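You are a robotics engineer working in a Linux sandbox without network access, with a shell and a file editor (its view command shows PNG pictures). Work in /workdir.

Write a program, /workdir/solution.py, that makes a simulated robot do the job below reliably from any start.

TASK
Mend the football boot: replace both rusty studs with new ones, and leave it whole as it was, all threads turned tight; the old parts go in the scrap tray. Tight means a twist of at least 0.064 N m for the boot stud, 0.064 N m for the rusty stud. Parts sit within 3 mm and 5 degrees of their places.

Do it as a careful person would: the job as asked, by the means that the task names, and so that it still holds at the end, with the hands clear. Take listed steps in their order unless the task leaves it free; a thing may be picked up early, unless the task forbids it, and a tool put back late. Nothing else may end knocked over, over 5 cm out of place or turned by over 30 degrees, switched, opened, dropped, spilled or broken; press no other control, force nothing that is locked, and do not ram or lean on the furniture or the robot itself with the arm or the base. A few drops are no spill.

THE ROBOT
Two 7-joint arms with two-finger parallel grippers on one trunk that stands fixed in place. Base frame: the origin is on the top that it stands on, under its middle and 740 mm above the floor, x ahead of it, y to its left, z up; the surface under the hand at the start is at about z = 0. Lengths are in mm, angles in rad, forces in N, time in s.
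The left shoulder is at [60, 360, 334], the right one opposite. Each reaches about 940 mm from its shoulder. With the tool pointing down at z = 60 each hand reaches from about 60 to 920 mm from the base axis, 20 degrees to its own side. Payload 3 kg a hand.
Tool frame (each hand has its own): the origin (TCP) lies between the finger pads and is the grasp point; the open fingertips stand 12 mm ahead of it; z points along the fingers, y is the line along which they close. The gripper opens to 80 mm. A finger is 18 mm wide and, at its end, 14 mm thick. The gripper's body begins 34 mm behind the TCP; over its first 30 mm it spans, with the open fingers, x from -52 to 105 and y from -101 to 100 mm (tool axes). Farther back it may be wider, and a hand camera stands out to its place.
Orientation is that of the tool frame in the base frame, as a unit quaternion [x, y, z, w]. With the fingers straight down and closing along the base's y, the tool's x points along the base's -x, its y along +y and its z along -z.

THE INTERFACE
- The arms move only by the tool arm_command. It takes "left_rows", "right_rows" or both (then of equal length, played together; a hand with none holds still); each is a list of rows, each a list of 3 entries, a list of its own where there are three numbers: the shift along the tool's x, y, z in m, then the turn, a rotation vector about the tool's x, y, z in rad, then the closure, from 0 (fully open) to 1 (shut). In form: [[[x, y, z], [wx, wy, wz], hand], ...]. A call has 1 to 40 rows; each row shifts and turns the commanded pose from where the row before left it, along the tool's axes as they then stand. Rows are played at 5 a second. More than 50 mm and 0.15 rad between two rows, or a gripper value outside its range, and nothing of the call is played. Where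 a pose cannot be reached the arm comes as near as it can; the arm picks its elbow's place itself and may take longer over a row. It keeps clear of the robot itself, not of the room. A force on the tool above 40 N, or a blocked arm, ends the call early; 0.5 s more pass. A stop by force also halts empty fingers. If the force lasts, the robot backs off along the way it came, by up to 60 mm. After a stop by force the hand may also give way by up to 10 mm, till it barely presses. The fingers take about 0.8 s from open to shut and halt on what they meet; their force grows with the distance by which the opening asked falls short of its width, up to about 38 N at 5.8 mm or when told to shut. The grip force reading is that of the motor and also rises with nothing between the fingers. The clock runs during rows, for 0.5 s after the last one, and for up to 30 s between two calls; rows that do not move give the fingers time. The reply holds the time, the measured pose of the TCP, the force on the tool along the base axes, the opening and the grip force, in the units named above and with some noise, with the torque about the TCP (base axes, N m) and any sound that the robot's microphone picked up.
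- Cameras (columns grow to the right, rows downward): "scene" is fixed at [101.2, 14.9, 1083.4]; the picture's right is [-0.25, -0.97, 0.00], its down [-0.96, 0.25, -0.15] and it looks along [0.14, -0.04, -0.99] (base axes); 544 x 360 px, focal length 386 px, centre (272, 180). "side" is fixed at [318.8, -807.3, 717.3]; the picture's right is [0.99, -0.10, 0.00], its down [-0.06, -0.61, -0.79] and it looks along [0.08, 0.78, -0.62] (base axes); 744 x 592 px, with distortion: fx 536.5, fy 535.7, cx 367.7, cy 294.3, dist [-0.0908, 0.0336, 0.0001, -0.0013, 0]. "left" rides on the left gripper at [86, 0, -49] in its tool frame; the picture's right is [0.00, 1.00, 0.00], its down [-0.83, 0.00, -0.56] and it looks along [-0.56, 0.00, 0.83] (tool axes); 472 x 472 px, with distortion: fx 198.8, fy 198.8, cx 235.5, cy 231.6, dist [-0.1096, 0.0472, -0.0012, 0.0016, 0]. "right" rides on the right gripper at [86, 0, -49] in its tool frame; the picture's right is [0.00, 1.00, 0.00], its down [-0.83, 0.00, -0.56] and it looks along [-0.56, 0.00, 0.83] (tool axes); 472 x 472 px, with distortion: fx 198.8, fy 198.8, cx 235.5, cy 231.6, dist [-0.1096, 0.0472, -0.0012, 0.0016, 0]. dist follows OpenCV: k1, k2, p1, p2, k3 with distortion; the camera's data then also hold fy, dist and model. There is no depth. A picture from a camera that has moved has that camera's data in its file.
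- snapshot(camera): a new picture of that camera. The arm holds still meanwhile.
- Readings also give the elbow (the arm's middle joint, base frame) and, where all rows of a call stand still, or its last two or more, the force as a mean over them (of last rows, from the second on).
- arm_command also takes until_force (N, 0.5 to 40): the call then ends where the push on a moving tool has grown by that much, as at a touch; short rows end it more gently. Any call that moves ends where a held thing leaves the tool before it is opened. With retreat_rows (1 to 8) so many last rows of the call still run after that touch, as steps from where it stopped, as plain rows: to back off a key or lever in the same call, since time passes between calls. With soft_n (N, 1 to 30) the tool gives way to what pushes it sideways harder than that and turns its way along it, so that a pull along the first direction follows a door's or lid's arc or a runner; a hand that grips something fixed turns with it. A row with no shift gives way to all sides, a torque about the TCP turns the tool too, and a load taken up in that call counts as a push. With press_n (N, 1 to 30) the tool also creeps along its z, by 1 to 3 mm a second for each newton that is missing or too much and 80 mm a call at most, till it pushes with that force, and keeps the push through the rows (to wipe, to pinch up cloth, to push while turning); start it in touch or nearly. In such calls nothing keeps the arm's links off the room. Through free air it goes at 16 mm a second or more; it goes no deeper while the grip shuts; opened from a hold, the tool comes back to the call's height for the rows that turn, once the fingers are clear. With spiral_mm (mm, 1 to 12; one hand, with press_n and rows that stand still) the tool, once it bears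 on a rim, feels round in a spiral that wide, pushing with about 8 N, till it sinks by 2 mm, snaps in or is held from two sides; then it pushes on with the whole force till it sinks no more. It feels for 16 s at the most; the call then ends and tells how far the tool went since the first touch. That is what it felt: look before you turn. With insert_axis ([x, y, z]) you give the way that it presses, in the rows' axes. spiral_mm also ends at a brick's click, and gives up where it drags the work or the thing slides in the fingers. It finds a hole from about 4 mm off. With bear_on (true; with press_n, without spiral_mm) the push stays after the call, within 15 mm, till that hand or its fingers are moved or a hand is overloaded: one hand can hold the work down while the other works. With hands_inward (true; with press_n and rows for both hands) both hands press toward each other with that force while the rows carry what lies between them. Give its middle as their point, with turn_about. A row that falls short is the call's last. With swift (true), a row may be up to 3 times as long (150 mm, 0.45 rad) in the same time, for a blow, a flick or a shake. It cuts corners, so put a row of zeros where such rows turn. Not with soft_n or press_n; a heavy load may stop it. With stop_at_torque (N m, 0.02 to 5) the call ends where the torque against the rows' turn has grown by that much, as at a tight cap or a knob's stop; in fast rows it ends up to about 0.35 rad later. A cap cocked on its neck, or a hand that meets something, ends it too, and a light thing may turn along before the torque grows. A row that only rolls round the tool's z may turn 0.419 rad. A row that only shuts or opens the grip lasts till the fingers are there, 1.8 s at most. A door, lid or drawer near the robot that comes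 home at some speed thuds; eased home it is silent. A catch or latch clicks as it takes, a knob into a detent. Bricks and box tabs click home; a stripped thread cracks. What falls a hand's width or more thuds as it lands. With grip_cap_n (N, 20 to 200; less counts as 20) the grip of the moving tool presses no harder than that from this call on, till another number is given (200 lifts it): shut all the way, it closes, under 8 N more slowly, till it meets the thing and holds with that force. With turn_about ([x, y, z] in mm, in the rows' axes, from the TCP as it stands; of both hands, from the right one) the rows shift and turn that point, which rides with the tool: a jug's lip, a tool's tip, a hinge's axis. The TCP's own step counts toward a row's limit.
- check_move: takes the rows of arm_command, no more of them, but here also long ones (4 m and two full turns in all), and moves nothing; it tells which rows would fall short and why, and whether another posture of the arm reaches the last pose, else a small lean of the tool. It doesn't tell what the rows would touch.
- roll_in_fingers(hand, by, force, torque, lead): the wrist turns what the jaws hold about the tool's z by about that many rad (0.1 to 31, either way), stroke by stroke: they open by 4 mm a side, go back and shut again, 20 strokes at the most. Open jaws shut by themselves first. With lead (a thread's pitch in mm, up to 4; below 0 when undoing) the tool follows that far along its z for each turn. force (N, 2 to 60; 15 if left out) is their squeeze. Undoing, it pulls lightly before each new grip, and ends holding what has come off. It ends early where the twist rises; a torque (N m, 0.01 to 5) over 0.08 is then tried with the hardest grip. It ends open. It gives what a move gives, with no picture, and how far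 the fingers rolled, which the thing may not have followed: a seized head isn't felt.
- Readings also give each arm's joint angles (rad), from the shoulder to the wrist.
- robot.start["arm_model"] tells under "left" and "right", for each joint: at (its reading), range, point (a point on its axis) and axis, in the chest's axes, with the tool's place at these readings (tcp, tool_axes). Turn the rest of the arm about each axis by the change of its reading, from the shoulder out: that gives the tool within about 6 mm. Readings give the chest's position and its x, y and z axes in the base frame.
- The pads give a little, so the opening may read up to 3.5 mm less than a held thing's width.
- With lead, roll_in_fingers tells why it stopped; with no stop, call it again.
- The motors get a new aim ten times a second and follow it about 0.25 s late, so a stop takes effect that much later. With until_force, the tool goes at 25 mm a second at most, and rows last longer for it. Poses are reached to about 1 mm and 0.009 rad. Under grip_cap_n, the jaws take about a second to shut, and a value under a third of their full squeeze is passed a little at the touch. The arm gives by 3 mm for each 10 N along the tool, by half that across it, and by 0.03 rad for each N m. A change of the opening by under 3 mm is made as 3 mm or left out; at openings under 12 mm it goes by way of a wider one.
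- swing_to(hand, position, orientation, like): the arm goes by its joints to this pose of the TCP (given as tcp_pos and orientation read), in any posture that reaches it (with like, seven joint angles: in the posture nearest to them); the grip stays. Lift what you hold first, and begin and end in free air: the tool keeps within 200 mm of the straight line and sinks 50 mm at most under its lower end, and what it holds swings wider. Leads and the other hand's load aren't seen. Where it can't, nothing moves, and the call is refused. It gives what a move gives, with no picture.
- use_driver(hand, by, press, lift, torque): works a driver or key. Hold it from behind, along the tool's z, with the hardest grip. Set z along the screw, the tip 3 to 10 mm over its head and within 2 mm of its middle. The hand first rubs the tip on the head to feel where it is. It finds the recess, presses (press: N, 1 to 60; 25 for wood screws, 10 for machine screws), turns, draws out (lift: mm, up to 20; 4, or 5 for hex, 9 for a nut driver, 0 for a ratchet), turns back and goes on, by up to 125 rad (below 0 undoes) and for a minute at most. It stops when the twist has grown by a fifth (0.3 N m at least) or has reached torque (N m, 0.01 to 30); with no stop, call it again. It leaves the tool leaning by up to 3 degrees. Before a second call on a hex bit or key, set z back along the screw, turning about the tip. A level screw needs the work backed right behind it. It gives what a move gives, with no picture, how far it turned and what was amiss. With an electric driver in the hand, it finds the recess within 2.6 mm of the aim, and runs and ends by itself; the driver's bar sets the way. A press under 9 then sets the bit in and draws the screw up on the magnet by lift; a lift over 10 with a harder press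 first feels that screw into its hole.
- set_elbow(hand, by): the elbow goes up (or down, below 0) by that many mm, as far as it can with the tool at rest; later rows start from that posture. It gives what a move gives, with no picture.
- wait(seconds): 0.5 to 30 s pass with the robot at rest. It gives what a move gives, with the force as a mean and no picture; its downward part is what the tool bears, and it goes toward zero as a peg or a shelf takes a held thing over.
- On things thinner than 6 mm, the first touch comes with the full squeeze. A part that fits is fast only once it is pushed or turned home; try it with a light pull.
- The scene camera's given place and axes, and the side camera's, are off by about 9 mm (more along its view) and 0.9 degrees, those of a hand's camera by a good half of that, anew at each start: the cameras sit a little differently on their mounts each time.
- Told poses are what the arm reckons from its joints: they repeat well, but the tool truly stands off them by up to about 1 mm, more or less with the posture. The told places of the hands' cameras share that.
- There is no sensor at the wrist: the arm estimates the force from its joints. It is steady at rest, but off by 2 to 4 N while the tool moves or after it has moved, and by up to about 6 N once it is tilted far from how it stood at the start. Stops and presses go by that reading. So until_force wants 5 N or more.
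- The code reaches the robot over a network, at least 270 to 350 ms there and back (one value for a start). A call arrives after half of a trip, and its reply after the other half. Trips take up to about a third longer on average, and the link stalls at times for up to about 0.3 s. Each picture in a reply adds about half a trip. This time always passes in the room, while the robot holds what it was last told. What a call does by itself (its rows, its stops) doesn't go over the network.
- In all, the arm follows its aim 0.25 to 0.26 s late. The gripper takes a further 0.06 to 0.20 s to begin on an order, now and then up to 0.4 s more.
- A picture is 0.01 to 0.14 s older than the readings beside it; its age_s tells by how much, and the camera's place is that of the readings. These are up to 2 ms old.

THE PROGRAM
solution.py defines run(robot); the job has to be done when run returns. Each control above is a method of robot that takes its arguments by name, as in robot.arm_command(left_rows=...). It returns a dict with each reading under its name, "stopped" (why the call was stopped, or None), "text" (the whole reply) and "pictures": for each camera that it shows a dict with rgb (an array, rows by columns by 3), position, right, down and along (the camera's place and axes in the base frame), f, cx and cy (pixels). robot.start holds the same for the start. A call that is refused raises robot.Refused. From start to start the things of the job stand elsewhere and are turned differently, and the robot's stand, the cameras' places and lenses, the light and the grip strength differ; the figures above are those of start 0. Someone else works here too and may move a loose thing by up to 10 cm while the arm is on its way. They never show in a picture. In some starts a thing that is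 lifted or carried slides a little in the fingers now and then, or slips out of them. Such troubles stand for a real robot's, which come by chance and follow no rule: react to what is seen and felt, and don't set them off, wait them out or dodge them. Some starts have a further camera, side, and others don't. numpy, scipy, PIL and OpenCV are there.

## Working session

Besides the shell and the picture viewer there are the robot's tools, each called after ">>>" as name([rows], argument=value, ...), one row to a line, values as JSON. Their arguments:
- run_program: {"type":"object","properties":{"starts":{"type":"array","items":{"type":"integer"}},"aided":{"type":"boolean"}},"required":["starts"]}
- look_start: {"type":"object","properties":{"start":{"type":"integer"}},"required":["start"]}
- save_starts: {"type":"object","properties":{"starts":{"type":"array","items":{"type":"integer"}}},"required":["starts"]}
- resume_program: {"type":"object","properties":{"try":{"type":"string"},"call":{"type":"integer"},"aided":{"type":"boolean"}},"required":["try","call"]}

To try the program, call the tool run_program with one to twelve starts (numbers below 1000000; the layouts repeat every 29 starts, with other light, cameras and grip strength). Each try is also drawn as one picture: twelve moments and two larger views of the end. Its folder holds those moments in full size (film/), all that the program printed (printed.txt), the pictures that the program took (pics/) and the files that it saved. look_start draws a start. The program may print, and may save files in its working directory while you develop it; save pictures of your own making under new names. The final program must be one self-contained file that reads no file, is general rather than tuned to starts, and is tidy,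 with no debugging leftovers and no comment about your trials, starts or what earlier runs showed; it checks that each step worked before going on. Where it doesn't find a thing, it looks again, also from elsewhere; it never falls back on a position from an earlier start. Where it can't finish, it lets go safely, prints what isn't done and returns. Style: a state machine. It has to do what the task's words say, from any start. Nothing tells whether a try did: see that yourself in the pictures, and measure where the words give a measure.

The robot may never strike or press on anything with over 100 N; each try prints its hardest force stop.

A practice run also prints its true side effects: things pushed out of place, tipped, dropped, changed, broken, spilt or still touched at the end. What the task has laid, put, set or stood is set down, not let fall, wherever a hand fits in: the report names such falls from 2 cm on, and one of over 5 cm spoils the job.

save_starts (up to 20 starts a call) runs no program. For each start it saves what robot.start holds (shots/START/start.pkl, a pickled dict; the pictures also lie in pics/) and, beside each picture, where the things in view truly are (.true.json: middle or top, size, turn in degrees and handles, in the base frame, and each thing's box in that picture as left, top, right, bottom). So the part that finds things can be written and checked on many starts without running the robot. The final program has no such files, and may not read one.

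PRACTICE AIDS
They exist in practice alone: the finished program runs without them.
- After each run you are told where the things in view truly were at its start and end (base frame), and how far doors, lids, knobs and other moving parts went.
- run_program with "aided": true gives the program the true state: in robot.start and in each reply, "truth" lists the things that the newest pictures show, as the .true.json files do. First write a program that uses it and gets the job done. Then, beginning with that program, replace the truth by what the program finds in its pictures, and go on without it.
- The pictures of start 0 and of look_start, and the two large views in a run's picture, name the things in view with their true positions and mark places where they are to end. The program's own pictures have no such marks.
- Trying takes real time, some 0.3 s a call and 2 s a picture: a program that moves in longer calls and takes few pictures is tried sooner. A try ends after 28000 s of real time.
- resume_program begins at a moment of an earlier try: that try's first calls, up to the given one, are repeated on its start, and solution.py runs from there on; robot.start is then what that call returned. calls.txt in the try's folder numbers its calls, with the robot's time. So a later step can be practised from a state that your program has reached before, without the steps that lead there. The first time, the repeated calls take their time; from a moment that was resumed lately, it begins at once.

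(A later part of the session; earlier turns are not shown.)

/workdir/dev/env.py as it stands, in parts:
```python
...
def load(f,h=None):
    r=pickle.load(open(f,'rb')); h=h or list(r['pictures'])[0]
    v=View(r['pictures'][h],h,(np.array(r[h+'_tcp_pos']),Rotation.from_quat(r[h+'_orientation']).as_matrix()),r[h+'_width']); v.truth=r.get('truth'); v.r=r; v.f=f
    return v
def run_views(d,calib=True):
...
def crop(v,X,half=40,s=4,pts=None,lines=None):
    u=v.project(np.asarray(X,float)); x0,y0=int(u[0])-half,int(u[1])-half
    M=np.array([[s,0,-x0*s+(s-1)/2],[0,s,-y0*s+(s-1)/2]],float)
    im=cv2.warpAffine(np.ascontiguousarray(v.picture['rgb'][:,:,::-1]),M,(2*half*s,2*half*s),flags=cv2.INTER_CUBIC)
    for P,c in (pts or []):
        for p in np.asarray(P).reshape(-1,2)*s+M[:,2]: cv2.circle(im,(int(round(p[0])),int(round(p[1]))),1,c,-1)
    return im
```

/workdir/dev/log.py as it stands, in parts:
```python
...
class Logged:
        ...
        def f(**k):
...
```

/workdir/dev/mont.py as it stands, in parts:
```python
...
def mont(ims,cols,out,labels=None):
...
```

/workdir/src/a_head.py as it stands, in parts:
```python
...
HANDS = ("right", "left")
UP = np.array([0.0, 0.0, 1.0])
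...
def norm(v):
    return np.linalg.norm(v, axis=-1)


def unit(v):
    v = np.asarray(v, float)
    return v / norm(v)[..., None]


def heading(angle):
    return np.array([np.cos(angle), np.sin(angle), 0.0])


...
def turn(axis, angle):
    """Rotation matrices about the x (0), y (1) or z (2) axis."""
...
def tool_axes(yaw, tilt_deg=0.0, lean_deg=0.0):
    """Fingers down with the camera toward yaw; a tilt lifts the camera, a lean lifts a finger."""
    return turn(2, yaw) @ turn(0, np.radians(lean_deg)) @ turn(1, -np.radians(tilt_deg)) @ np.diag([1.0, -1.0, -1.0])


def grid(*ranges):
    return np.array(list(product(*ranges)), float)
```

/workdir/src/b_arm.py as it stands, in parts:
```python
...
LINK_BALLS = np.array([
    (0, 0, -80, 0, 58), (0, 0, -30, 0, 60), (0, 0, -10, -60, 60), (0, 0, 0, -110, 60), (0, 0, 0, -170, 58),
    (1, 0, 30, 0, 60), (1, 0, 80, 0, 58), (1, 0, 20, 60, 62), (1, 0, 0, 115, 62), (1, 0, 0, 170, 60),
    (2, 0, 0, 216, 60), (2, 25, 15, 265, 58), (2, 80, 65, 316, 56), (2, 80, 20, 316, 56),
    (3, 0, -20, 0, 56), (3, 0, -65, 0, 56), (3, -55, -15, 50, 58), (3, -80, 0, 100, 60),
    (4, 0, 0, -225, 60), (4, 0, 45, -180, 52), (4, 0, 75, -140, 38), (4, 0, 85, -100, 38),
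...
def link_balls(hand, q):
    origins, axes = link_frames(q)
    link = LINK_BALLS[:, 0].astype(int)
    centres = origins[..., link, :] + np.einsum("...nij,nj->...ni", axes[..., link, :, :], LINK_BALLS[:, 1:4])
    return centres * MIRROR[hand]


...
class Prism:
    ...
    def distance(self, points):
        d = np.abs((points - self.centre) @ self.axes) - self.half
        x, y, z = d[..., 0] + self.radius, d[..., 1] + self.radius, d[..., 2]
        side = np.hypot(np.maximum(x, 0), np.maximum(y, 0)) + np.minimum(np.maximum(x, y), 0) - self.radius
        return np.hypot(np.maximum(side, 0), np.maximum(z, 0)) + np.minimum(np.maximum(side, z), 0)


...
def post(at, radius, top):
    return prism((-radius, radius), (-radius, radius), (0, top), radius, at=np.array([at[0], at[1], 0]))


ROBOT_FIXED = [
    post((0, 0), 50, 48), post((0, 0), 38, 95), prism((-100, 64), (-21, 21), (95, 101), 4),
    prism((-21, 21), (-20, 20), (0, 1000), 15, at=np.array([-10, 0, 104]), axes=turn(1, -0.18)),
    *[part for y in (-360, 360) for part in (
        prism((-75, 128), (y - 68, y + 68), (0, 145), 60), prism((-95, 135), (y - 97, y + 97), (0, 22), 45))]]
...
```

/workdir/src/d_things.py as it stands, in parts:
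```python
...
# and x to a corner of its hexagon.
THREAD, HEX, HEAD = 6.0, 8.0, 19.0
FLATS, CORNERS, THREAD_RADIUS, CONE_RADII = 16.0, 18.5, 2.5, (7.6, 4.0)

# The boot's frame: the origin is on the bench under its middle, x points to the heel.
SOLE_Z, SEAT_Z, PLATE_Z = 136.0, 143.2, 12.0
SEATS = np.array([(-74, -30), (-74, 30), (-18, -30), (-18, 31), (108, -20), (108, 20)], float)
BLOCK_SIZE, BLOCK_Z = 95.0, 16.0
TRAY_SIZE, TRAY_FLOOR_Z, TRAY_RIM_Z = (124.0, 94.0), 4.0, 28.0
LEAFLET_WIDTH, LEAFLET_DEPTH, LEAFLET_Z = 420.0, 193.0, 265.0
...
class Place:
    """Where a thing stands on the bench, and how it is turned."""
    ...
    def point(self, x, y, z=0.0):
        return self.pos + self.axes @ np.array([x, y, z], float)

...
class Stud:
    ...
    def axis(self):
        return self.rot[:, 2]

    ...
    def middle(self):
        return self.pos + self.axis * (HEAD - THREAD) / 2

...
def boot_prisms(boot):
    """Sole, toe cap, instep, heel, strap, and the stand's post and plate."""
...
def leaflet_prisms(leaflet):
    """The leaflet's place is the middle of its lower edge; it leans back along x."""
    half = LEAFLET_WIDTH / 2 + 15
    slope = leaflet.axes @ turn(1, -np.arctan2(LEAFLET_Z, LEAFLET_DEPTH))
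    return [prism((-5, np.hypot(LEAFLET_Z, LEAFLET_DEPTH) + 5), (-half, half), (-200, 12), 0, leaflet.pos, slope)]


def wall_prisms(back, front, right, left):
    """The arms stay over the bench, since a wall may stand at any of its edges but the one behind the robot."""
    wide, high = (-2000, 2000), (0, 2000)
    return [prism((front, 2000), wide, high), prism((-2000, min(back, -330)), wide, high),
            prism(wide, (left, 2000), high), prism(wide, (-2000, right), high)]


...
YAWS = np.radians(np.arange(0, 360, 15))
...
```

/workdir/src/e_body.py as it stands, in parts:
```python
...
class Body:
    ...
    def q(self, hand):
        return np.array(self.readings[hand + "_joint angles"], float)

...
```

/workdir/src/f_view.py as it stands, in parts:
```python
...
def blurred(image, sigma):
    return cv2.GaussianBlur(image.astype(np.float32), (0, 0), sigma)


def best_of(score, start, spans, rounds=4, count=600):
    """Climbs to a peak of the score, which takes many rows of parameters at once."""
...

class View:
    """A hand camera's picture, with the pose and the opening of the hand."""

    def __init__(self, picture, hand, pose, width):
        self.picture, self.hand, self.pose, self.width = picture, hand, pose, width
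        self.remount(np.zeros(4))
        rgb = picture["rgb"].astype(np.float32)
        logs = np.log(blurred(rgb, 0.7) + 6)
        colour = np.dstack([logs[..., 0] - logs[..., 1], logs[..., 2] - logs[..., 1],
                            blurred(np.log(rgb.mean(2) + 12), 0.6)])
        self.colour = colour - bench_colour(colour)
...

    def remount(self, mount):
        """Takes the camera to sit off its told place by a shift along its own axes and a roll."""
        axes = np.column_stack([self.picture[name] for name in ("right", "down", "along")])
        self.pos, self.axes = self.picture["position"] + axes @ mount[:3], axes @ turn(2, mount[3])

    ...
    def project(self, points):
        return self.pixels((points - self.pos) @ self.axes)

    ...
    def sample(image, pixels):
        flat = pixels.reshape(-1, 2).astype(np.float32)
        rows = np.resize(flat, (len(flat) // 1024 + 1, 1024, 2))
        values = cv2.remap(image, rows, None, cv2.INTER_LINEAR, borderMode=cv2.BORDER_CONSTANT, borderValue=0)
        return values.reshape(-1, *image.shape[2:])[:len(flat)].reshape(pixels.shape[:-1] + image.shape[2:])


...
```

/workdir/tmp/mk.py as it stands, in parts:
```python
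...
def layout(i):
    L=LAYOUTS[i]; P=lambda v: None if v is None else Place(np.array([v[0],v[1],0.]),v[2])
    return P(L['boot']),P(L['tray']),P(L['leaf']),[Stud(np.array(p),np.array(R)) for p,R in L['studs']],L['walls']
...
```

View /workdir/tmp/o.png

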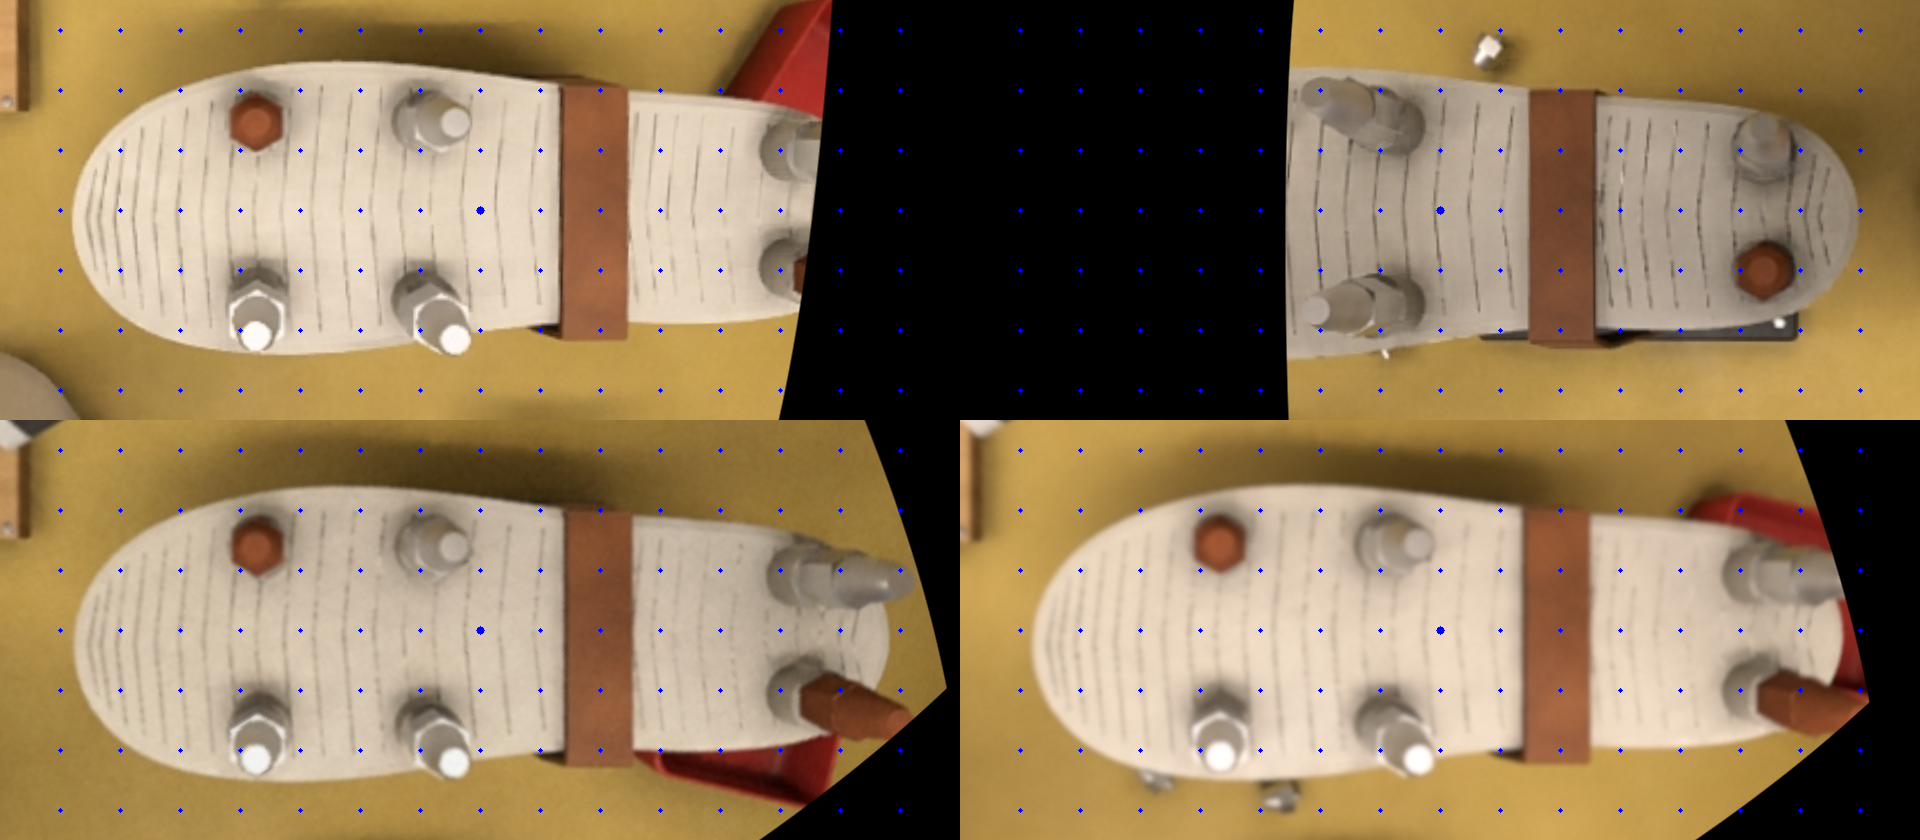

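```bash
cd /workdir; python3 - <<'E'
s=open('src/f_view.py').read()
s=s.replace('''class View:
    """A hand camera's picture, with the pose and the opening of the hand."""
''','''# Colours as they differ from the bench's: lowest and highest redness, blueness and lightness.
COLOURS = {"bench": ((-0.2, 0.16), (-0.6, 0.17), (-1.5, 2)),
           "pale": ((-0.4, 0.03), (0.3, 2), (-0.7, 2)),
           "steel": ((-0.5, 0.1), (0.24, 2), (-0.85, 2)),
           "dark": ((-0.6, 0.2), (0.25, 2), (-4, -0.8)),
           "brown": ((0.1, 0.58), (-0.1, 0.5), (-1.4, 0.25)),
           "red": ((0.58, 3), (0.1, 2), (-2, 1)),
           "wood": ((-0.03, 0.22), (0.12, 0.45), (-0.25, 0.6))}


class View:
    """A hand camera's picture, with the pose and the opening of the hand."""
''')
s=s.replace('''    def remount(self, mount):''','''    def likeness(self, colour):
        """For each pixel, from 0 to 1, how well it has one of the COLOURS."""
        low, high = np.array(COLOURS[colour], np.float32).T
        return np.clip(0.5 + np.minimum(self.colour - low, high - self.colour) / [0.12, 0.16, 0.3], 0, 1).min(-1)

    def unhidden(self):
        """1 for the pixels that the hand itself does not cover, else 0."""
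        pos, rot = self.pose
        finger = np.vstack([grid((-11, 11), (-2, 15), (14,)), grid((-15, 15), (2, 33), (-40,))]) + [0, self.width / 2, 0]
        mask = np.ones(self.light.shape, np.float32)
        for part in (finger, finger * [1, -1, 1], grid((-30, 30), (-100, 0, 100), (-33, -60))):
            cv2.fillConvexPoly(mask, cv2.convexHull(self.project(pos + part @ rot.T).astype(np.int32)), 0)
        return mask

    def remount(self, mount):''')
open('src/f_view.py','w').write(s)
E
cat > tmp/v3.py <<'E'
exec(open('/workdir/dev/env.py').read())
ims=[]
pal={'bench':(0,200,230),'pale':(255,255,255),'dark':(160,60,0),'brown':(255,0,255),'red':(0,0,255),'wood':(0,200,0)}
for d in sys.argv[1:]:
    V=run_views('runs/019_start'+d)
    for v in [V[0],V[2],V[4],V[-3]]:
        im=sum(v.likeness(k)[...,None]*np.array(c) for k,c in pal.items()).clip(0,255)*(0.4+0.6*v.unhidden()[...,None])
        ims.append(im.astype(np.uint8))
mont(ims,4,'tmp/o.png')
E
python3 tmp/v3.py 29 31 35
```

```text
(no output)
```

View /workdir/tmp/o.png

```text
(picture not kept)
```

```bash
cd /workdir; python3 - <<'E'
s=open('src/f_view.py').read()
s=s.replace('''        for part in (finger, finger * [1, -1, 1], grid((-30, 30), (-100, 0, 100), (-33, -60))):
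            cv2.fillConvexPoly(mask, cv2.convexHull(self.project(pos + part @ rot.T).astype(np.int32)), 0)
''','''        for part in (finger, finger * [1, -1, 1]):
            cv2.fillConvexPoly(mask, cv2.convexHull(self.project(pos + part @ rot.T).astype(np.int32)), 0)
        mask[int(self.project(pos + rot @ [30, 0, -33])[1]):] = 0
''')
s=s.replace('''"wood": ((-0.03, 0.22), (0.12, 0.45), (-0.25, 0.6))''','''"wood": ((-0.02, 0.22), (0.15, 0.45), (-0.25, 0.6))''')
open('src/f_view.py','w').write(s)
E
cat > src/g_find.py <<'E'


# ---------------------------------------------------------------- finding the large things

MAP_CORNER, MAP_SIZE, MAP_CELL = np.array([-330.0, -960.0]), (380, 640), 3.0


def map_points(z):
    cells = np.moveaxis(np.indices(MAP_SIZE), 0, -1) * MAP_CELL + MAP_CORNER
    return np.dstack([cells, np.full(MAP_SIZE, float(z))])


def top_map(views, colour, z):
    """How much the pictures show a colour at height z, from -1 to 1; 0 where none of them looks."""
    total, weight = 0.0, 0.02
    for view in views:
        points = map_points(z)
        pixels = view.project(points)
        trust = view.sample(view.unhidden(), pixels) * np.clip(300 / norm(points - view.pos), 0, 1) ** 3
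        total, weight = total + trust * (2 * view.sample(view.likeness(colour), pixels) - 1), weight + trust
    return (total / weight).astype(np.float32)


def locate(views, signs, yaws):
    """The place that agrees best with the signs of a thing, and how well, from -1 to 1.
    A sign is (colour, height, weight, points that have this colour, or lack it if the weight is below 0)."""
    sharp = {(colour, z): None for colour, z, _, _ in signs}
    sharp = {key: top_map(views, *key) for key in sharp}
    soft = {key: blurred(image, 1.5) for key, image in sharp.items()}

    def agreement(places, maps):
        cells, spin = (places[:, :2] - MAP_CORNER) / MAP_CELL @ [1j, 1], np.exp(-1j * places[:, 2])
        total = 0
        for colour, z, weight, points in signs:
            at = (cells[:, None] + spin[:, None] * (points @ [1j, 1] / MAP_CELL)).astype(np.complex64)
            total = total + weight * View.sample(maps[colour, z], at[..., None].view(np.float32)).mean(1)
        return total / sum(abs(sign[2]) for sign in signs)

    spots = grid(np.arange(-100, 700, 12), np.arange(-700, 700, 12))
    tries = [np.column_stack([spots, np.full(len(spots), yaw)]) for yaw in yaws]
    tries = sorted(((places[scores.argmax()], scores.max()) for places in tries for scores in [agreement(places, soft)]),
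                   key=lambda pair: -pair[1])
    best, score = max((best_of(lambda places: agreement(places, sharp), start, (12, 12, 0.15), 5, 300)
                       for start, _ in tries[:3]), key=lambda pair: pair[1])
    return Place(np.array([best[0], best[1], 0.0]), best[2]), score


def rectangle(length, width, step=12.0):
    """Points along the outline of a rectangle."""
    xs, ys = (np.linspace(-side / 2, side / 2, int(side / step) + 2) for side in (length, width))
    return np.vstack([grid(xs, ys[[0, -1]]), grid(xs[[0, -1]], ys[1:-1])])


def sole_outline(grown):
    xs, halves = np.array([(-136, 0), (-130, 17), (-120, 30), (-100, 41), (-80, 46.5), (-50, 48.5), (-20, 45.5), (10, 42),
                           (55, 38.3), (80, 38), (100, 36), (120, 27), (133, 14), (138, 0)]).T
    points = np.vstack([np.column_stack([xs, halves]), np.column_stack([xs, -halves])[-2:0:-1]])
    along = unit(np.roll(points, -1, 0) - np.roll(points, 1, 0))
    return points + grown * along[:, ::-1] * [-1, 1]


def find_boot(views):
    across = np.arange(-30, 31, 12)
    signs = [("pale", SOLE_Z, 1.0, sole_outline(-4)), ("pale", SOLE_Z, -1.0, sole_outline(4)),
             ("brown", SOLE_Z + 2, 0.7, grid((32, 46), across)), ("pale", SOLE_Z, 0.4, grid((23, 55), across))]
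    return locate(views, signs, np.radians(np.arange(0, 360, 7.5)))


def find_tray(views):
    length, width = TRAY_SIZE
    signs = [("red", TRAY_RIM_Z, 1.0, rectangle(length - 8, width - 8)),
             ("red", TRAY_RIM_Z, -0.6, rectangle(length + 14, width + 14))]
    return locate(views, signs, np.radians(np.arange(0, 180, 10)))


def find_block(views):
    signs = [("wood", BLOCK_Z, 1.0, rectangle(BLOCK_SIZE - 10, BLOCK_SIZE - 10)),
             ("bench", BLOCK_Z, 0.6, rectangle(BLOCK_SIZE + 20, BLOCK_SIZE + 20))]
    return locate(views, signs, np.radians(np.arange(0, 90, 15)))


def find_leaflet(views):
    half = LEAFLET_WIDTH / 2
    across = np.linspace(12 - half, half - 12, 16)
    signs = [("bench", 0, 1.0, grid((-9,), across)), ("pale", 0, 1.0, grid((9,), across))]
    for z in (30, 90):
        back = (z * LEAFLET_DEPTH / LEAFLET_Z,)
        signs += [("pale", z, 0.4, grid(back, (8 - half, half - 8))), ("bench", z, 0.4, grid(back, (-8 - half, half + 8)))]
    return locate(views, signs, np.radians(np.arange(0, 360, 4)))


def find_bench(views):
    """The back, front, right and left edges of the bench, as far as it is seen."""
    bare = np.max([top_map([view], "bench", 0) for view in views], 0) > 0.2
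    pieces, _ = ndimage.label(ndimage.binary_opening(bare, iterations=3))
    seen = map_points(0)[pieces == np.bincount(pieces[pieces > 0]).argmax()]
    return seen[:, 0].min(), seen[:, 0].max(), seen[:, 1].min(), seen[:, 1].max()
E
cat > tmp/v4.py <<'E'
exec(open('/workdir/dev/env.py').read())
for d in sys.argv[1:]:
    V=run_views(d); S=[v for v in V if v.tag.startswith('survey')]
    boot,tray,leaf,studs,walls=layout(V[0].layout); print(d)
    for f,t,m in((find_boot,boot,360),(find_tray,tray,180),(find_block,None,90),(find_leaflet,leaf,360)):
        t0=time.time(); p,s=f(S)
        print('  ',f.__name__,'%.2f'%s,p.pos[:2].round(),(p.pos[:2]-t.pos[:2]).round(1) if t else '', '%.1f'%((np.degrees(p.yaw-(t.yaw if t else 0))+m/2)%m-m/2),'t%.1f'%(time.time()-t0))
    print('  ',find_bench(S),walls)
E
OMP_NUM_THREADS=1 python3 tmp/v4.py runs/019_start{29,30,31,32,34,35}
```

```text
runs/019_start29
   find_boot 0.54 [247.   1.] [0.8 0.8] 0.5 t0.5
   find_tray 0.58 [201. 207.] [0.2 0.6] 0.9 t0.2
   find_block 0.86 [ 328. -270.]  -1.0 t0.3
   find_leaflet 0.75 [554. -22.] [-1.2 -9.7] -0.3 t1.1
   (np.float64(-78.0), np.float64(807.0), np.float64(-705.0), np.float64(696.0)) [-54.0, 866.0, -690.0, 700.0]
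runs/019_start30
   find_boot 0.62 [193.  50.] [-2.7  0. ] -0.0 t0.5
   find_tray 0.82 [264. 345.] [-1.3 -5.6] -0.6 t0.2
   find_block 0.88 [ 276. -220.]  1.0 t0.3
   find_leaflet 0.83 [387. -72.] [-8.9  3.1] -0.5 t1.2
   (np.float64(-135.0), np.float64(783.0), np.float64(-654.0), np.float64(741.0)) [-104.0, 816.0, -640.0, 750.0]
runs/019_start31
   find_boot 0.59 [247. 199.] [ 1.2 -1. ] -0.5 t0.5
   find_tray 0.83 [370. 423.] [ 2.3 -7.8] 0.9 t0.2
   find_block 0.87 [328. -72.]  -0.5 t0.3
   find_leaflet 0.90 [490. 142.] [-5.6  0.5] 0.3 t1.1
   (np.float64(-78.0), np.float64(753.0), np.float64(-507.0), np.float64(783.0)) [-54.0, 866.0, -490.0, 900.0]
runs/019_start32
   find_boot 0.53 [ 249. -100.] [2.9 0.1] 0.5 t0.5
   find_tray 0.70 [276. 186.] [-2.3 -0.9] 0.9 t0.2
   find_block 0.83 [ 328. -369.]  -0.1 t0.3
   find_leaflet 0.86 [ 510. -198.] [-3.8  0. ] -0.5 t1.1
   (np.float64(-84.0), np.float64(807.0), np.float64(-768.0), np.float64(600.0)) [-54.0, 866.0, -790.0, 600.0]
runs/019_start34
   find_boot 0.54 [244.  -1.] [-1.7 -0.8] -1.4 t0.5
   find_tray 0.71 [248. 272.] [ 0.1 -2.4] -0.8 t0.2
   find_block 0.89 [ 326. -270.]  -0.8 t0.3
   find_leaflet 0.81 [468. 157.] [-6.7 -2.4] 0.8 t1.1
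   (np.float64(-87.0), np.float64(807.0), np.float64(-702.0), np.float64(693.0)) [-54.0, 866.0, -690.0, 700.0]
runs/019_start35
   find_boot 0.52 [198.   1.] [1.8 0.9] -1.4 t0.5
   find_tray 0.77 [353. 256.] [ 2.8 -1.9] -1.0 t0.2
   find_block 0.84 [ 282. -269.]  1.5 t0.3
   find_leaflet 0.81 [429.  94.] [-3.4 -1.6] 0.3 t1.1
   (np.float64(-126.0), np.float64(792.0), np.float64(-711.0), np.float64(702.0)) [-104.0, 816.0, -690.0, 700.0]
```

```bash
cd /workdir; python3 - <<'E'
s=open('src/f_view.py').read()
s=s.replace('''    """A hand camera's picture, with the pose and the opening of the hand."""

    def __init__(self, picture, hand, pose, width):
        self.picture, self.hand, self.pose, self.width = picture, hand, pose, width
''','''    """A hand camera's picture, with the pose and the opening of the hand and both arms' joint angles."""

    def __init__(self, picture, hand, pose, width, q):
        self.picture, self.hand, self.pose, self.width, self.q = picture, hand, pose, width, q
''')
open('src/f_view.py','w').write(s)
s=open('dev/env.py').read()
s=s.replace("r[h+'_width']); v.truth","r[h+'_width'],{x:np.array(r[x+'_joint angles']) for x in HANDS}); v.truth")
open('dev/env.py','w').write(s)
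E
cat > src/h_studs.py <<'E'


# ---------------------------------------------------------------- finding studs

def rings(corners, *radii_and_heights):
    angles = (np.arange(corners) + 0.5) * 2 * np.pi / corners
    return np.array([radius * heading(a) + z * UP for radius, z in radii_and_heights for a in angles])


# Points whose hulls are a stud's hexagon, cone and thread, as they look.
STUD_PARTS = [rings(6, (9.2, 0), (9.2, 9)), rings(12, (7.4, 9), (6.3, 14.5), (4, HEAD)),
              rings(8, (THREAD_RADIUS, -THREAD), (THREAD_RADIUS, 0))]


def lying(middle, angle):
    rot = np.column_stack([heading(angle + np.pi / 2), UP, heading(angle)])
    return Stud(middle - rot[:, 2] * MIDDLE, rot)


def on_tip(middle, angle):
    return Stud(middle + UP * MIDDLE, tool_axes(angle))


def upright(middle, angle):
    return Stud(middle - UP * MIDDLE, turn(2, angle))


def in_sight(view, point, prisms, margin):
    """Whether the line of sight to a point passes all prisms and both arms."""
    sight = view.pos - point
    ray = point + np.arange(14, norm(sight) - 60, 8)[:, None] * unit(sight)
    arms = [norm(ray[:, None] - link_balls(hand, view.q[hand])) - LINK_BALLS[:, 4] for hand in HANDS]
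    return (view.sample(view.unhidden(), view.project(point[None]))[0] > 0.9
            and all(gap.min(initial=np.inf) > margin for gap in arms + [p.distance(ray) for p in prisms + ROBOT_FIXED]))


def stud_spots(view, prisms, floor_at):
    """Small specks of steel or rust on the bench, as (strength, middle, rusty)."""
    spots, points = [], map_points(FLATS / 2)
    for colour in ("steel", "brown"):
        image = view.sample(view.likeness(colour), view.project(points))
        disc = cv2.getStructuringElement(cv2.MORPH_ELLIPSE, (11, 11))
        specks = blurred(cv2.morphologyEx(image, cv2.MORPH_TOPHAT, disc), 1.6)
        for cell in np.argwhere((specks > 0.55) & (specks == ndimage.maximum_filter(specks, 7))):
            middle = points[tuple(cell)]
            middle = middle + (view.pos - middle) * floor_at(middle) / (view.pos - middle)[2]
            if norm(view.pos - middle) < 700 and in_sight(view, middle, prisms, 2):
                spots.append((specks[tuple(cell)], middle, colour == "brown"))
    return spots


class Patch:
    """The part of a picture round a point, enlarged, telling how far each pixel stands out from the ground there."""
    ZOOM = 3

    def __init__(self, view, middle, reach=32.0):
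        self.view, self.scale = view, self.ZOOM * view.picture["f"] / norm(middle - view.pos)
        around = view.project(middle + rings(24, (reach, 0), (reach, 10), (reach, -10)))
        self.corner = around.min(0)
        size = ((around.max(0) - self.corner) * self.ZOOM).clip(8, 500).astype(int)
        pixels = np.moveaxis(np.indices(size[::-1])[::-1], 0, -1) / self.ZOOM + self.corner
        self.colour, self.seen = view.sample(view.colour, pixels), view.sample(view.unhidden(), pixels)
        ground = np.median(view.sample(view.colour, view.project(middle + rings(24, (16, -6), (20, -6)))), 0)
        apart = np.maximum(norm((self.colour - ground)[..., :2]) / 0.24, (self.colour - ground)[..., 2] / 0.5)
        self.odd = (np.clip(apart - 0.5, 0, 1) * self.seen).astype(np.float32)

    def outline(self, stud):
        mask = np.zeros(self.odd.shape, np.uint8)
        for part in STUD_PARTS:
            pixels = (self.view.project(stud.pos + part @ stud.rot.T) - self.corner) * self.ZOOM
            cv2.fillConvexPoly(mask, cv2.convexHull((pixels * 8).astype(np.int32)), 1, shift=3)
        return mask

    def match(self, stud):
        """From 0 to 1: how well the stud's outline parts what stands out from what does not."""
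        inside = self.outline(stud)
        rim = cv2.dilate(inside, np.ones((3, 3), np.uint8), iterations=int(3 * self.scale) + 1) - inside
        return cv2.mean(self.odd, inside)[0] - cv2.mean(self.odd, rim)[0]

    def fit(self, stance, middle, angles):
        """The stud of this stance that matches best, moved on the level from the given middle, and its match."""
        def placed(x):
            return stance(middle + [x[0], x[1], 0], x[2] / 10)

        def climb(start, tolerance):
            simplex = np.vstack([start, start + 12 * tolerance * np.eye(3)])
            return optimize.minimize(lambda x: -self.match(placed(x)), start, method="Nelder-Mead",
                                     options=dict(initial_simplex=simplex, xatol=tolerance, fatol=1))

        rough = min((climb(np.array([0, 0, 10 * angle]), 0.3) for angle in angles), key=lambda result: result.fun)
        best = climb(rough.x, 0.06)
        stud = placed(best.x)
        stud.rusty = cv2.mean(self.colour, self.outline(stud))[0] > 0.12
        return stud, -best.fun


def fit_loose(view, middle, floor):
    """The loose stud near a point, and how well it matches the picture."""
    patch = Patch(view, middle)
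    return max(patch.fit(lying, np.array([*middle[:2], floor + FLATS / 2]), YAWS[::3]),
               patch.fit(on_tip, np.array([*middle[:2], floor + HEAD - MIDDLE]), (0, 0.5)), key=lambda fit: fit[1])
E
python3 - <<'E'
s=open('/workdir/src/d_things.py').read()
s=s.replace('''THREAD, HEX, HEAD = 6.0, 8.0, 19.0
''','''THREAD, HEX, HEAD = 6.0, 8.0, 19.0
MIDDLE = (HEAD - THREAD) / 2
''').replace("self.pos + self.axis * (HEAD - THREAD) / 2","self.pos + self.axis * MIDDLE")
open('/workdir/src/d_things.py','w').write(s)
E
cat > tmp/v5.py <<'E'
exec(open('/workdir/dev/env.py').read())
ims=[];lab=[]
def over(v,st,half=24,s=7):
    im=crop(v,st.middle,half,s); u=v.project(st.middle); o=np.array([int(u[0])-half,int(u[1])-half])
    for part in STUD_PARTS:
        px=(v.project(st.pos+part@st.rot.T)-o)*s+(s-1)/2
        cv2.polylines(im,[cv2.convexHull((px*8).astype(np.int32))],True,(255,0,0),1,cv2.LINE_AA,3)
    return im
for d in sys.argv[1:]:
    V=run_views(d); S=[v for v in V if v.tag.startswith('survey')]
    boot,tray,leaf,studs,walls=layout(V[0].layout); print(d)
    b=find_boot(S)[0]; pr=boot_prisms(b)+leaflet_prisms(find_leaflet(S)[0])+[post(b.point(*x),10,163) for x in SEATS]+wall_prisms(*find_bench(S))
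    def floor_at(p): return 12. if boot_prisms(b)[-1].distance(np.array([p[0],p[1],6]))<0 else 0.
    for v in S:
        print('  ',v.tag,v.hand[0],[('%.2f'%s,m.round().tolist(),r,int(min(norm(m-x.middle) for x in studs))) for s,m,r in stud_spots(v,pr,floor_at)])
    for v in V:
        if v.tag.startswith('stud'):
            t=studs[int(v.tag[-1])]; t0=time.time(); st,m=fit_loose(v,t.middle+[3,-2,0],floor_at(t.middle))
            print('  ',v.tag,v.hand,'%.2f'%m,st.rusty,'err',(st.middle-t.middle),'%.1f'%np.degrees(np.arccos(st.axis@t.axis)),'dist %.0f'%norm(v.pos-t.middle),'t %.2f'%(time.time()-t0))
            ims.append(over(v,st))
mont(ims,4,'tmp/o.png')
E
OMP_NUM_THREADS=1 python3 tmp/v5.py runs/019_start{29,30,31,32,34,35}
```

```text
runs/019_start29
   survey0 r [('0.68', [291.0, -234.0, 8.0], False, 127), ('0.66', [294.0, -306.0, 8.0], False, 64), ('0.85', [306.0, -393.0, 8.0], False, 2), ('0.85', [339.0, -354.0, 8.0], False, 1), ('0.55', [363.0, -237.0, 8.0], False, 117), ('0.68', [369.0, -309.0, 8.0], False, 52)]
   survey1 r [('0.62', [191.0, 29.0, 20.0], False, 408), ('0.82', [191.0, 70.0, 20.0], False, 446), ('0.83', [194.0, 84.0, 20.0], False, 459), ('0.81', [197.0, 107.0, 20.0], False, 480), ('0.63', [291.0, -234.0, 8.0], False, 127), ('0.84', [306.0, -393.0, 8.0], False, 2)]
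   survey2 r [('0.80', [291.0, -234.0, 8.0], False, 127), ('0.78', [294.0, -309.0, 8.0], False, 62), ('0.86', [306.0, -393.0, 8.0], False, 2), ('0.83', [339.0, -354.0, 8.0], False, 1), ('0.75', [363.0, -237.0, 8.0], False, 117), ('0.81', [366.0, -312.0, 8.0], False, 48)]
   survey0 l [('0.78', [196.0, 118.0, 20.0], False, 491), ('0.78', [288.0, -63.0, 8.0], False, 293), ('0.59', [321.0, -240.0, 8.0], False, 113), ('0.60', [357.0, -240.0, 8.0], False, 113), ('0.55', [258.0, 237.0, 8.0], True, 594), ('0.82', [300.0, -222.0, 8.0], True, 135), ('0.79', [333.0, -222.0, 8.0], True, 130), ('0.75', [360.0, -222.0, 8.0], True, 131)]
   survey1 l [('0.88', [189.0, 12.0, 8.0], False, 393), ('0.56', [294.0, -309.0, 8.0], False, 62), ('0.88', [303.0, -393.0, 8.0], False, 4), ('0.87', [333.0, -351.0, 8.0], False, 6), ('0.55', [363.0, -309.0, 8.0], False, 49)]
   survey2 l [('0.80', [288.0, -237.0, 8.0], False, 125), ('0.78', [291.0, -312.0, 8.0], False, 62), ('0.90', [303.0, -393.0, 8.0], False, 4), ('0.87', [333.0, -354.0, 8.0], False, 6), ('0.61', [360.0, -237.0, 8.0], False, 116), ('0.76', [363.0, -312.0, 8.0], False, 46), ('0.60', [258.0, 252.0, 8.0], True, 609), ('0.60', [261.0, 234.0, 8.0], True, 591), ('0.59', [264.0, 219.0, 8.0], True, 575), ('0.71', [293.0, 43.0, 20.0], True, 397)]
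   stud0 right 0.86 False err [-1.6  -1.09  0.  ] 0.7 dist 131 t 0.20
   stud1 right 0.87 False err [-1.18 -0.36  0.  ] 0.2 dist 131 t 0.20
runs/019_start30
   survey0 r [('0.85', [-141.0, -48.0, 8.0], False, 258), ('0.99', [-138.0, 6.0, 8.0], False, 264), ('0.97', [-135.0, -552.0, 8.0], False, 469), ('0.78', [111.0, -66.0, 8.0], False, 6), ('0.83', [147.0, -180.0, 8.0], False, 5), ('0.69', [234.0, -180.0, 8.0], False, 81), ('0.57', [240.0, -255.0, 8.0], False, 115), ('0.70', [315.0, -261.0, 8.0], False, 182)]
   survey1 r [('0.82', [111.0, -66.0, 8.0], False, 6), ('0.86', [147.0, -180.0, 8.0], False, 5)]
   survey2 r [('0.84', [144.0, -183.0, 8.0], False, 8), ('0.67', [234.0, -183.0, 8.0], False, 82), ('0.58', [240.0, -258.0, 8.0], False, 117), ('0.60', [306.0, -189.0, 8.0], False, 154), ('0.79', [312.0, -261.0, 8.0], False, 179), ('0.74', [240.0, 94.0, 20.0], True, 201), ('0.56', [309.0, 396.0, 8.0], True, 499)]
   survey0 l [('0.99', [63.0, 747.0, 8.0], False, 813), ('0.70', [150.0, 179.0, 20.0], False, 246), ('0.83', [237.0, -192.0, 8.0], False, 85), ('0.76', [240.0, -15.0, 8.0], False, 132), ('0.70', [312.0, -195.0, 8.0], False, 160), ('0.99', [603.0, 747.0, 8.0], False, 946), ('0.70', [255.0, -174.0, 8.0], True, 103), ('0.71', [273.0, -174.0, 8.0], True, 121), ('0.73', [297.0, -174.0, 8.0], True, 145)]
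   survey1 l [('0.86', [114.0, -66.0, 8.0], False, 3), ('0.61', [135.0, 78.0, 8.0], False, 144), ('0.86', [147.0, -183.0, 8.0], False, 5), ('0.72', [237.0, -186.0, 8.0], False, 85)]
   survey2 l [('0.91', [147.0, -183.0, 8.0], False, 5), ('0.84', [237.0, -186.0, 8.0], False, 85), ('0.78', [240.0, -261.0, 8.0], False, 119), ('0.87', [312.0, -264.0, 8.0], False, 180), ('0.77', [312.0, -192.0, 8.0], False, 160), ('0.83', [240.0, 86.0, 20.0], True, 195), ('0.57', [312.0, 393.0, 8.0], True, 497)]
   stud0 left 0.87 False err [-2.26  0.42  0.  ] nan dist 138 t 0.22
   stud1 left 0.82 False err [-0.28 -1.22  0.  ] 3.1 dist 134 t 0.36
runs/019_start31
   survey0 r [('0.71', [138.0, -501.0, 8.0], False, 624), ('0.65', [147.0, 168.0, 8.0], False, 2), ('0.85', [159.0, 123.0, 8.0], False, 5), ('0.74', [165.0, -501.0, 8.0], False, 624), ('0.59', [285.0, -30.0, 8.0], False, 194), ('0.56', [294.0, -105.0, 8.0], False, 261), ('0.61', [366.0, -111.0, 8.0], False, 308)]
   survey1 r [('0.74', [144.0, 165.0, 8.0], False, 5), ('0.87', [162.0, 120.0, 8.0], False, 4)]
   survey2 r [('0.78', [288.0, -33.0, 8.0], False, 198), ('0.63', [291.0, -105.0, 8.0], False, 260), ('0.81', [363.0, -111.0, 8.0], False, 306), ('0.61', [363.0, -39.0, 8.0], False, 255)]
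   survey0 l [('0.72', [291.0, -36.0, 8.0], False, 202), ('0.65', [294.0, -111.0, 8.0], False, 267), ('0.68', [366.0, -114.0, 8.0], False, 310), ('0.55', [339.0, 360.0, 8.0], True, 271)]
   survey1 l [('0.85', [147.0, 162.0, 8.0], False, 4), ('0.86', [165.0, 120.0, 8.0], False, 3), ('0.60', [194.0, 268.0, 20.0], False, 112), ('0.55', [197.0, 309.0, 20.0], False, 151), ('0.65', [291.0, -36.0, 8.0], False, 202)]
   survey2 l [('0.76', [291.0, -33.0, 8.0], False, 200), ('0.69', [297.0, -108.0, 8.0], False, 266), ('0.73', [366.0, -39.0, 8.0], False, 258), ('0.79', [369.0, -111.0, 8.0], False, 310), ('0.68', [296.0, 238.0, 20.0], True, 163), ('0.56', [336.0, 369.0, 8.0], True, 276)]
runs/019_start32
   survey0 r [('0.69', [291.0, -333.0, 8.0], False, 145), ('0.60', [294.0, -405.0, 8.0], False, 203), ('0.82', [366.0, -165.0, 8.0], False, 2), ('0.61', [369.0, -414.0, 8.0], False, 251)]
   survey1 r [('0.84', [186.0, -234.0, 8.0], False, 1), ('0.80', [191.0, -44.0, 20.0], False, 188), ('0.84', [366.0, -165.0, 8.0], False, 2)]
   survey2 r [('0.57', [33.0, -33.0, 8.0], False, 251), ('0.81', [288.0, -336.0, 8.0], False, 145), ('0.76', [294.0, -411.0, 8.0], False, 209), ('0.64', [363.0, -339.0, 8.0], False, 176), ('0.76', [366.0, -414.0, 8.0], False, 250), ('0.83', [366.0, -165.0, 8.0], False, 2), ('0.61', [296.0, -57.0, 20.0], True, 128)]
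   survey0 l [('0.75', [291.0, -162.0, 8.0], False, 76), ('0.91', [363.0, -162.0, 8.0], False, 4), ('0.59', [285.0, 261.0, 8.0], True, 431), ('0.60', [315.0, 222.0, 8.0], True, 388), ('0.59', [345.0, 171.0, 8.0], True, 334)]
   survey1 l [('0.86', [105.0, 597.0, 8.0], False, 803), ('0.88', [183.0, -231.0, 8.0], False, 3), ('0.94', [192.0, -120.0, 8.0], False, 112), ('0.75', [243.0, 597.0, 8.0], False, 770), ('0.72', [288.0, 597.0, 8.0], False, 764)]
   survey2 l [('0.59', [288.0, -336.0, 8.0], False, 145), ('0.76', [288.0, -162.0, 8.0], False, 79), ('0.74', [293.0, 22.0, 20.0], False, 199), ('0.87', [363.0, -162.0, 8.0], False, 4), ('0.65', [306.0, -321.0, 8.0], True, 149), ('0.60', [312.0, 225.0, 8.0], True, 391), ('0.67', [339.0, -321.0, 8.0], True, 160), ('0.59', [339.0, 183.0, 8.0], True, 347), ('0.67', [363.0, -321.0, 8.0], True, 158)]
   stud0 left 0.85 False err [-1.   -0.66  0.  ] 0.9 dist 175 t 0.20
   stud1 right 0.87 False err [-0.67 -0.47  0.  ] 1.6 dist 128 t 0.22
runs/019_start34
   survey0 r [('0.87', [117.0, -36.0, 8.0], False, 8), ('0.88', [132.0, -114.0, 8.0], False, 6), ('0.81', [285.0, -231.0, 8.0], False, 189), ('0.67', [291.0, -306.0, 8.0], False, 247), ('0.61', [360.0, -237.0, 8.0], False, 254), ('0.67', [363.0, -309.0, 8.0], False, 299)]
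   survey1 r [('0.83', [120.0, -36.0, 8.0], False, 5), ('0.86', [132.0, -114.0, 8.0], False, 6), ('0.64', [186.0, 33.0, 8.0], False, 91), ('0.83', [189.0, 87.0, 8.0], False, 137), ('0.84', [191.0, 108.0, 20.0], False, 157), ('0.56', [288.0, -234.0, 8.0], False, 193), ('0.67', [194.0, 52.0, 20.0], True, 111)]
   survey2 r [('0.68', [285.0, -234.0, 8.0], False, 191), ('0.78', [363.0, -312.0, 8.0], False, 301), ('0.58', [282.0, 330.0, 8.0], True, 397), ('0.56', [303.0, 255.0, 8.0], True, 340)]
   survey0 l [('0.83', [123.0, -36.0, 8.0], False, 2), ('0.78', [288.0, -240.0, 8.0], False, 197), ('0.87', [288.0, -63.0, 8.0], False, 157), ('0.61', [324.0, -243.0, 8.0], False, 227), ('0.60', [351.0, -243.0, 8.0], False, 250), ('0.58', [282.0, 339.0, 8.0], True, 405), ('0.59', [303.0, 261.0, 8.0], True, 345), ('0.58', [306.0, 249.0, 8.0], True, 336), ('0.80', [309.0, -225.0, 8.0], True, 204), ('0.77', [360.0, -225.0, 8.0], True, 249)]
   survey1 l [('0.86', [123.0, -36.0, 8.0], False, 2), ('0.84', [135.0, -114.0, 8.0], False, 3), ('0.86', [191.0, 15.0, 20.0], False, 83), ('0.56', [216.0, 204.0, 8.0], True, 255)]
   survey2 l [('0.55', [285.0, -234.0, 8.0], False, 191), ('0.66', [296.0, 118.0, 20.0], False, 229), ('0.62', [366.0, -318.0, 8.0], False, 307), ('0.59', [288.0, 327.0, 8.0], True, 397), ('0.71', [296.0, 42.0, 20.0], True, 187), ('0.60', [300.0, 279.0, 8.0], True, 359), ('0.64', [312.0, 240.0, 8.0], True, 332)]
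   stud0 left 0.76 False err [-0.91  1.64  4.5 ] 90.0 dist 132 t 0.34
   stud1 left 0.87 False err [-0.83  1.1   0.  ] 1.5 dist 133 t 0.21
runs/019_start35
   survey0 r [('0.69', [240.0, -231.0, 8.0], False, 128), ('0.77', [252.0, 77.0, 20.0], False, 6), ('0.61', [321.0, -312.0, 8.0], False, 62), ('0.89', [363.0, -270.0, 8.0], False, 4), ('0.58', [300.0, 249.0, 8.0], True, 176), ('0.60', [303.0, 213.0, 8.0], True, 143)]
   survey1 r [('0.58', [243.0, -234.0, 8.0], False, 125), ('0.57', [300.0, 297.0, 8.0], True, 222)]
   survey2 r [('0.65', [240.0, -234.0, 8.0], False, 128), ('0.82', [252.0, 80.0, 20.0], False, 4), ('0.58', [321.0, -318.0, 8.0], False, 67), ('0.89', [363.0, -267.0, 8.0], False, 1), ('0.70', [249.0, 33.0, 20.0], True, 47), ('0.56', [300.0, 204.0, 8.0], True, 134), ('0.64', [405.0, 279.0, 8.0], True, 253)]
   survey0 l [('0.99', [-129.0, 582.0, 8.0], False, 626), ('0.93', [153.0, 124.0, 20.0], False, 103), ('0.72', [243.0, -234.0, 8.0], False, 125), ('0.68', [246.0, -60.0, 8.0], False, 141), ('0.89', [249.0, 81.0, 20.0], False, 1), ('0.58', [276.0, -234.0, 8.0], False, 93), ('0.59', [306.0, -234.0, 8.0], False, 66), ('0.76', [255.0, -219.0, 8.0], True, 118), ('0.78', [282.0, -216.0, 8.0], True, 96), ('0.74', [312.0, -216.0, 8.0], True, 72)]
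   survey1 l [('0.84', [363.0, -267.0, 8.0], False, 1), ('0.61', [306.0, -219.0, 8.0], True, 74)]
   survey2 l [('0.72', [243.0, -234.0, 8.0], False, 125), ('0.86', [249.0, 80.0, 20.0], False, 2), ('0.61', [249.0, 118.0, 20.0], False, 37), ('0.62', [246.0, -306.0, 8.0], False, 124), ('0.66', [315.0, -237.0, 8.0], False, 56), ('0.78', [318.0, -309.0, 8.0], False, 62), ('0.80', [363.0, -264.0, 8.0], False, 2), ('0.96', [693.0, 549.0, 8.0], False, 646), ('0.59', [246.0, 34.0, 20.0], True, 47), ('0.59', [246.0, 46.0, 20.0], True, 35), ('0.58', [267.0, -219.0, 8.0], True, 107)]
   stud0 left 0.64 False err [-1.22  0.19  0.  ] 0.9 dist 133 t 0.17
   stud1 right 0.86 False err [-0.87  0.51  0.  ] 178.3 dist 143 t 0.20/workdir/tmp/v5.py:19: RuntimeWarning: invalid value encountered in arccos
  print('  ',v.tag,v.hand,'%.2f'%m,st.rusty,'err',(st.middle-t.middle),'%.1f'%np.degrees(np.arccos(st.axis@t.axis)),'dist %.0f'%norm(v.pos-t.middle),'t %.2f'%(time.time()-t0))
```

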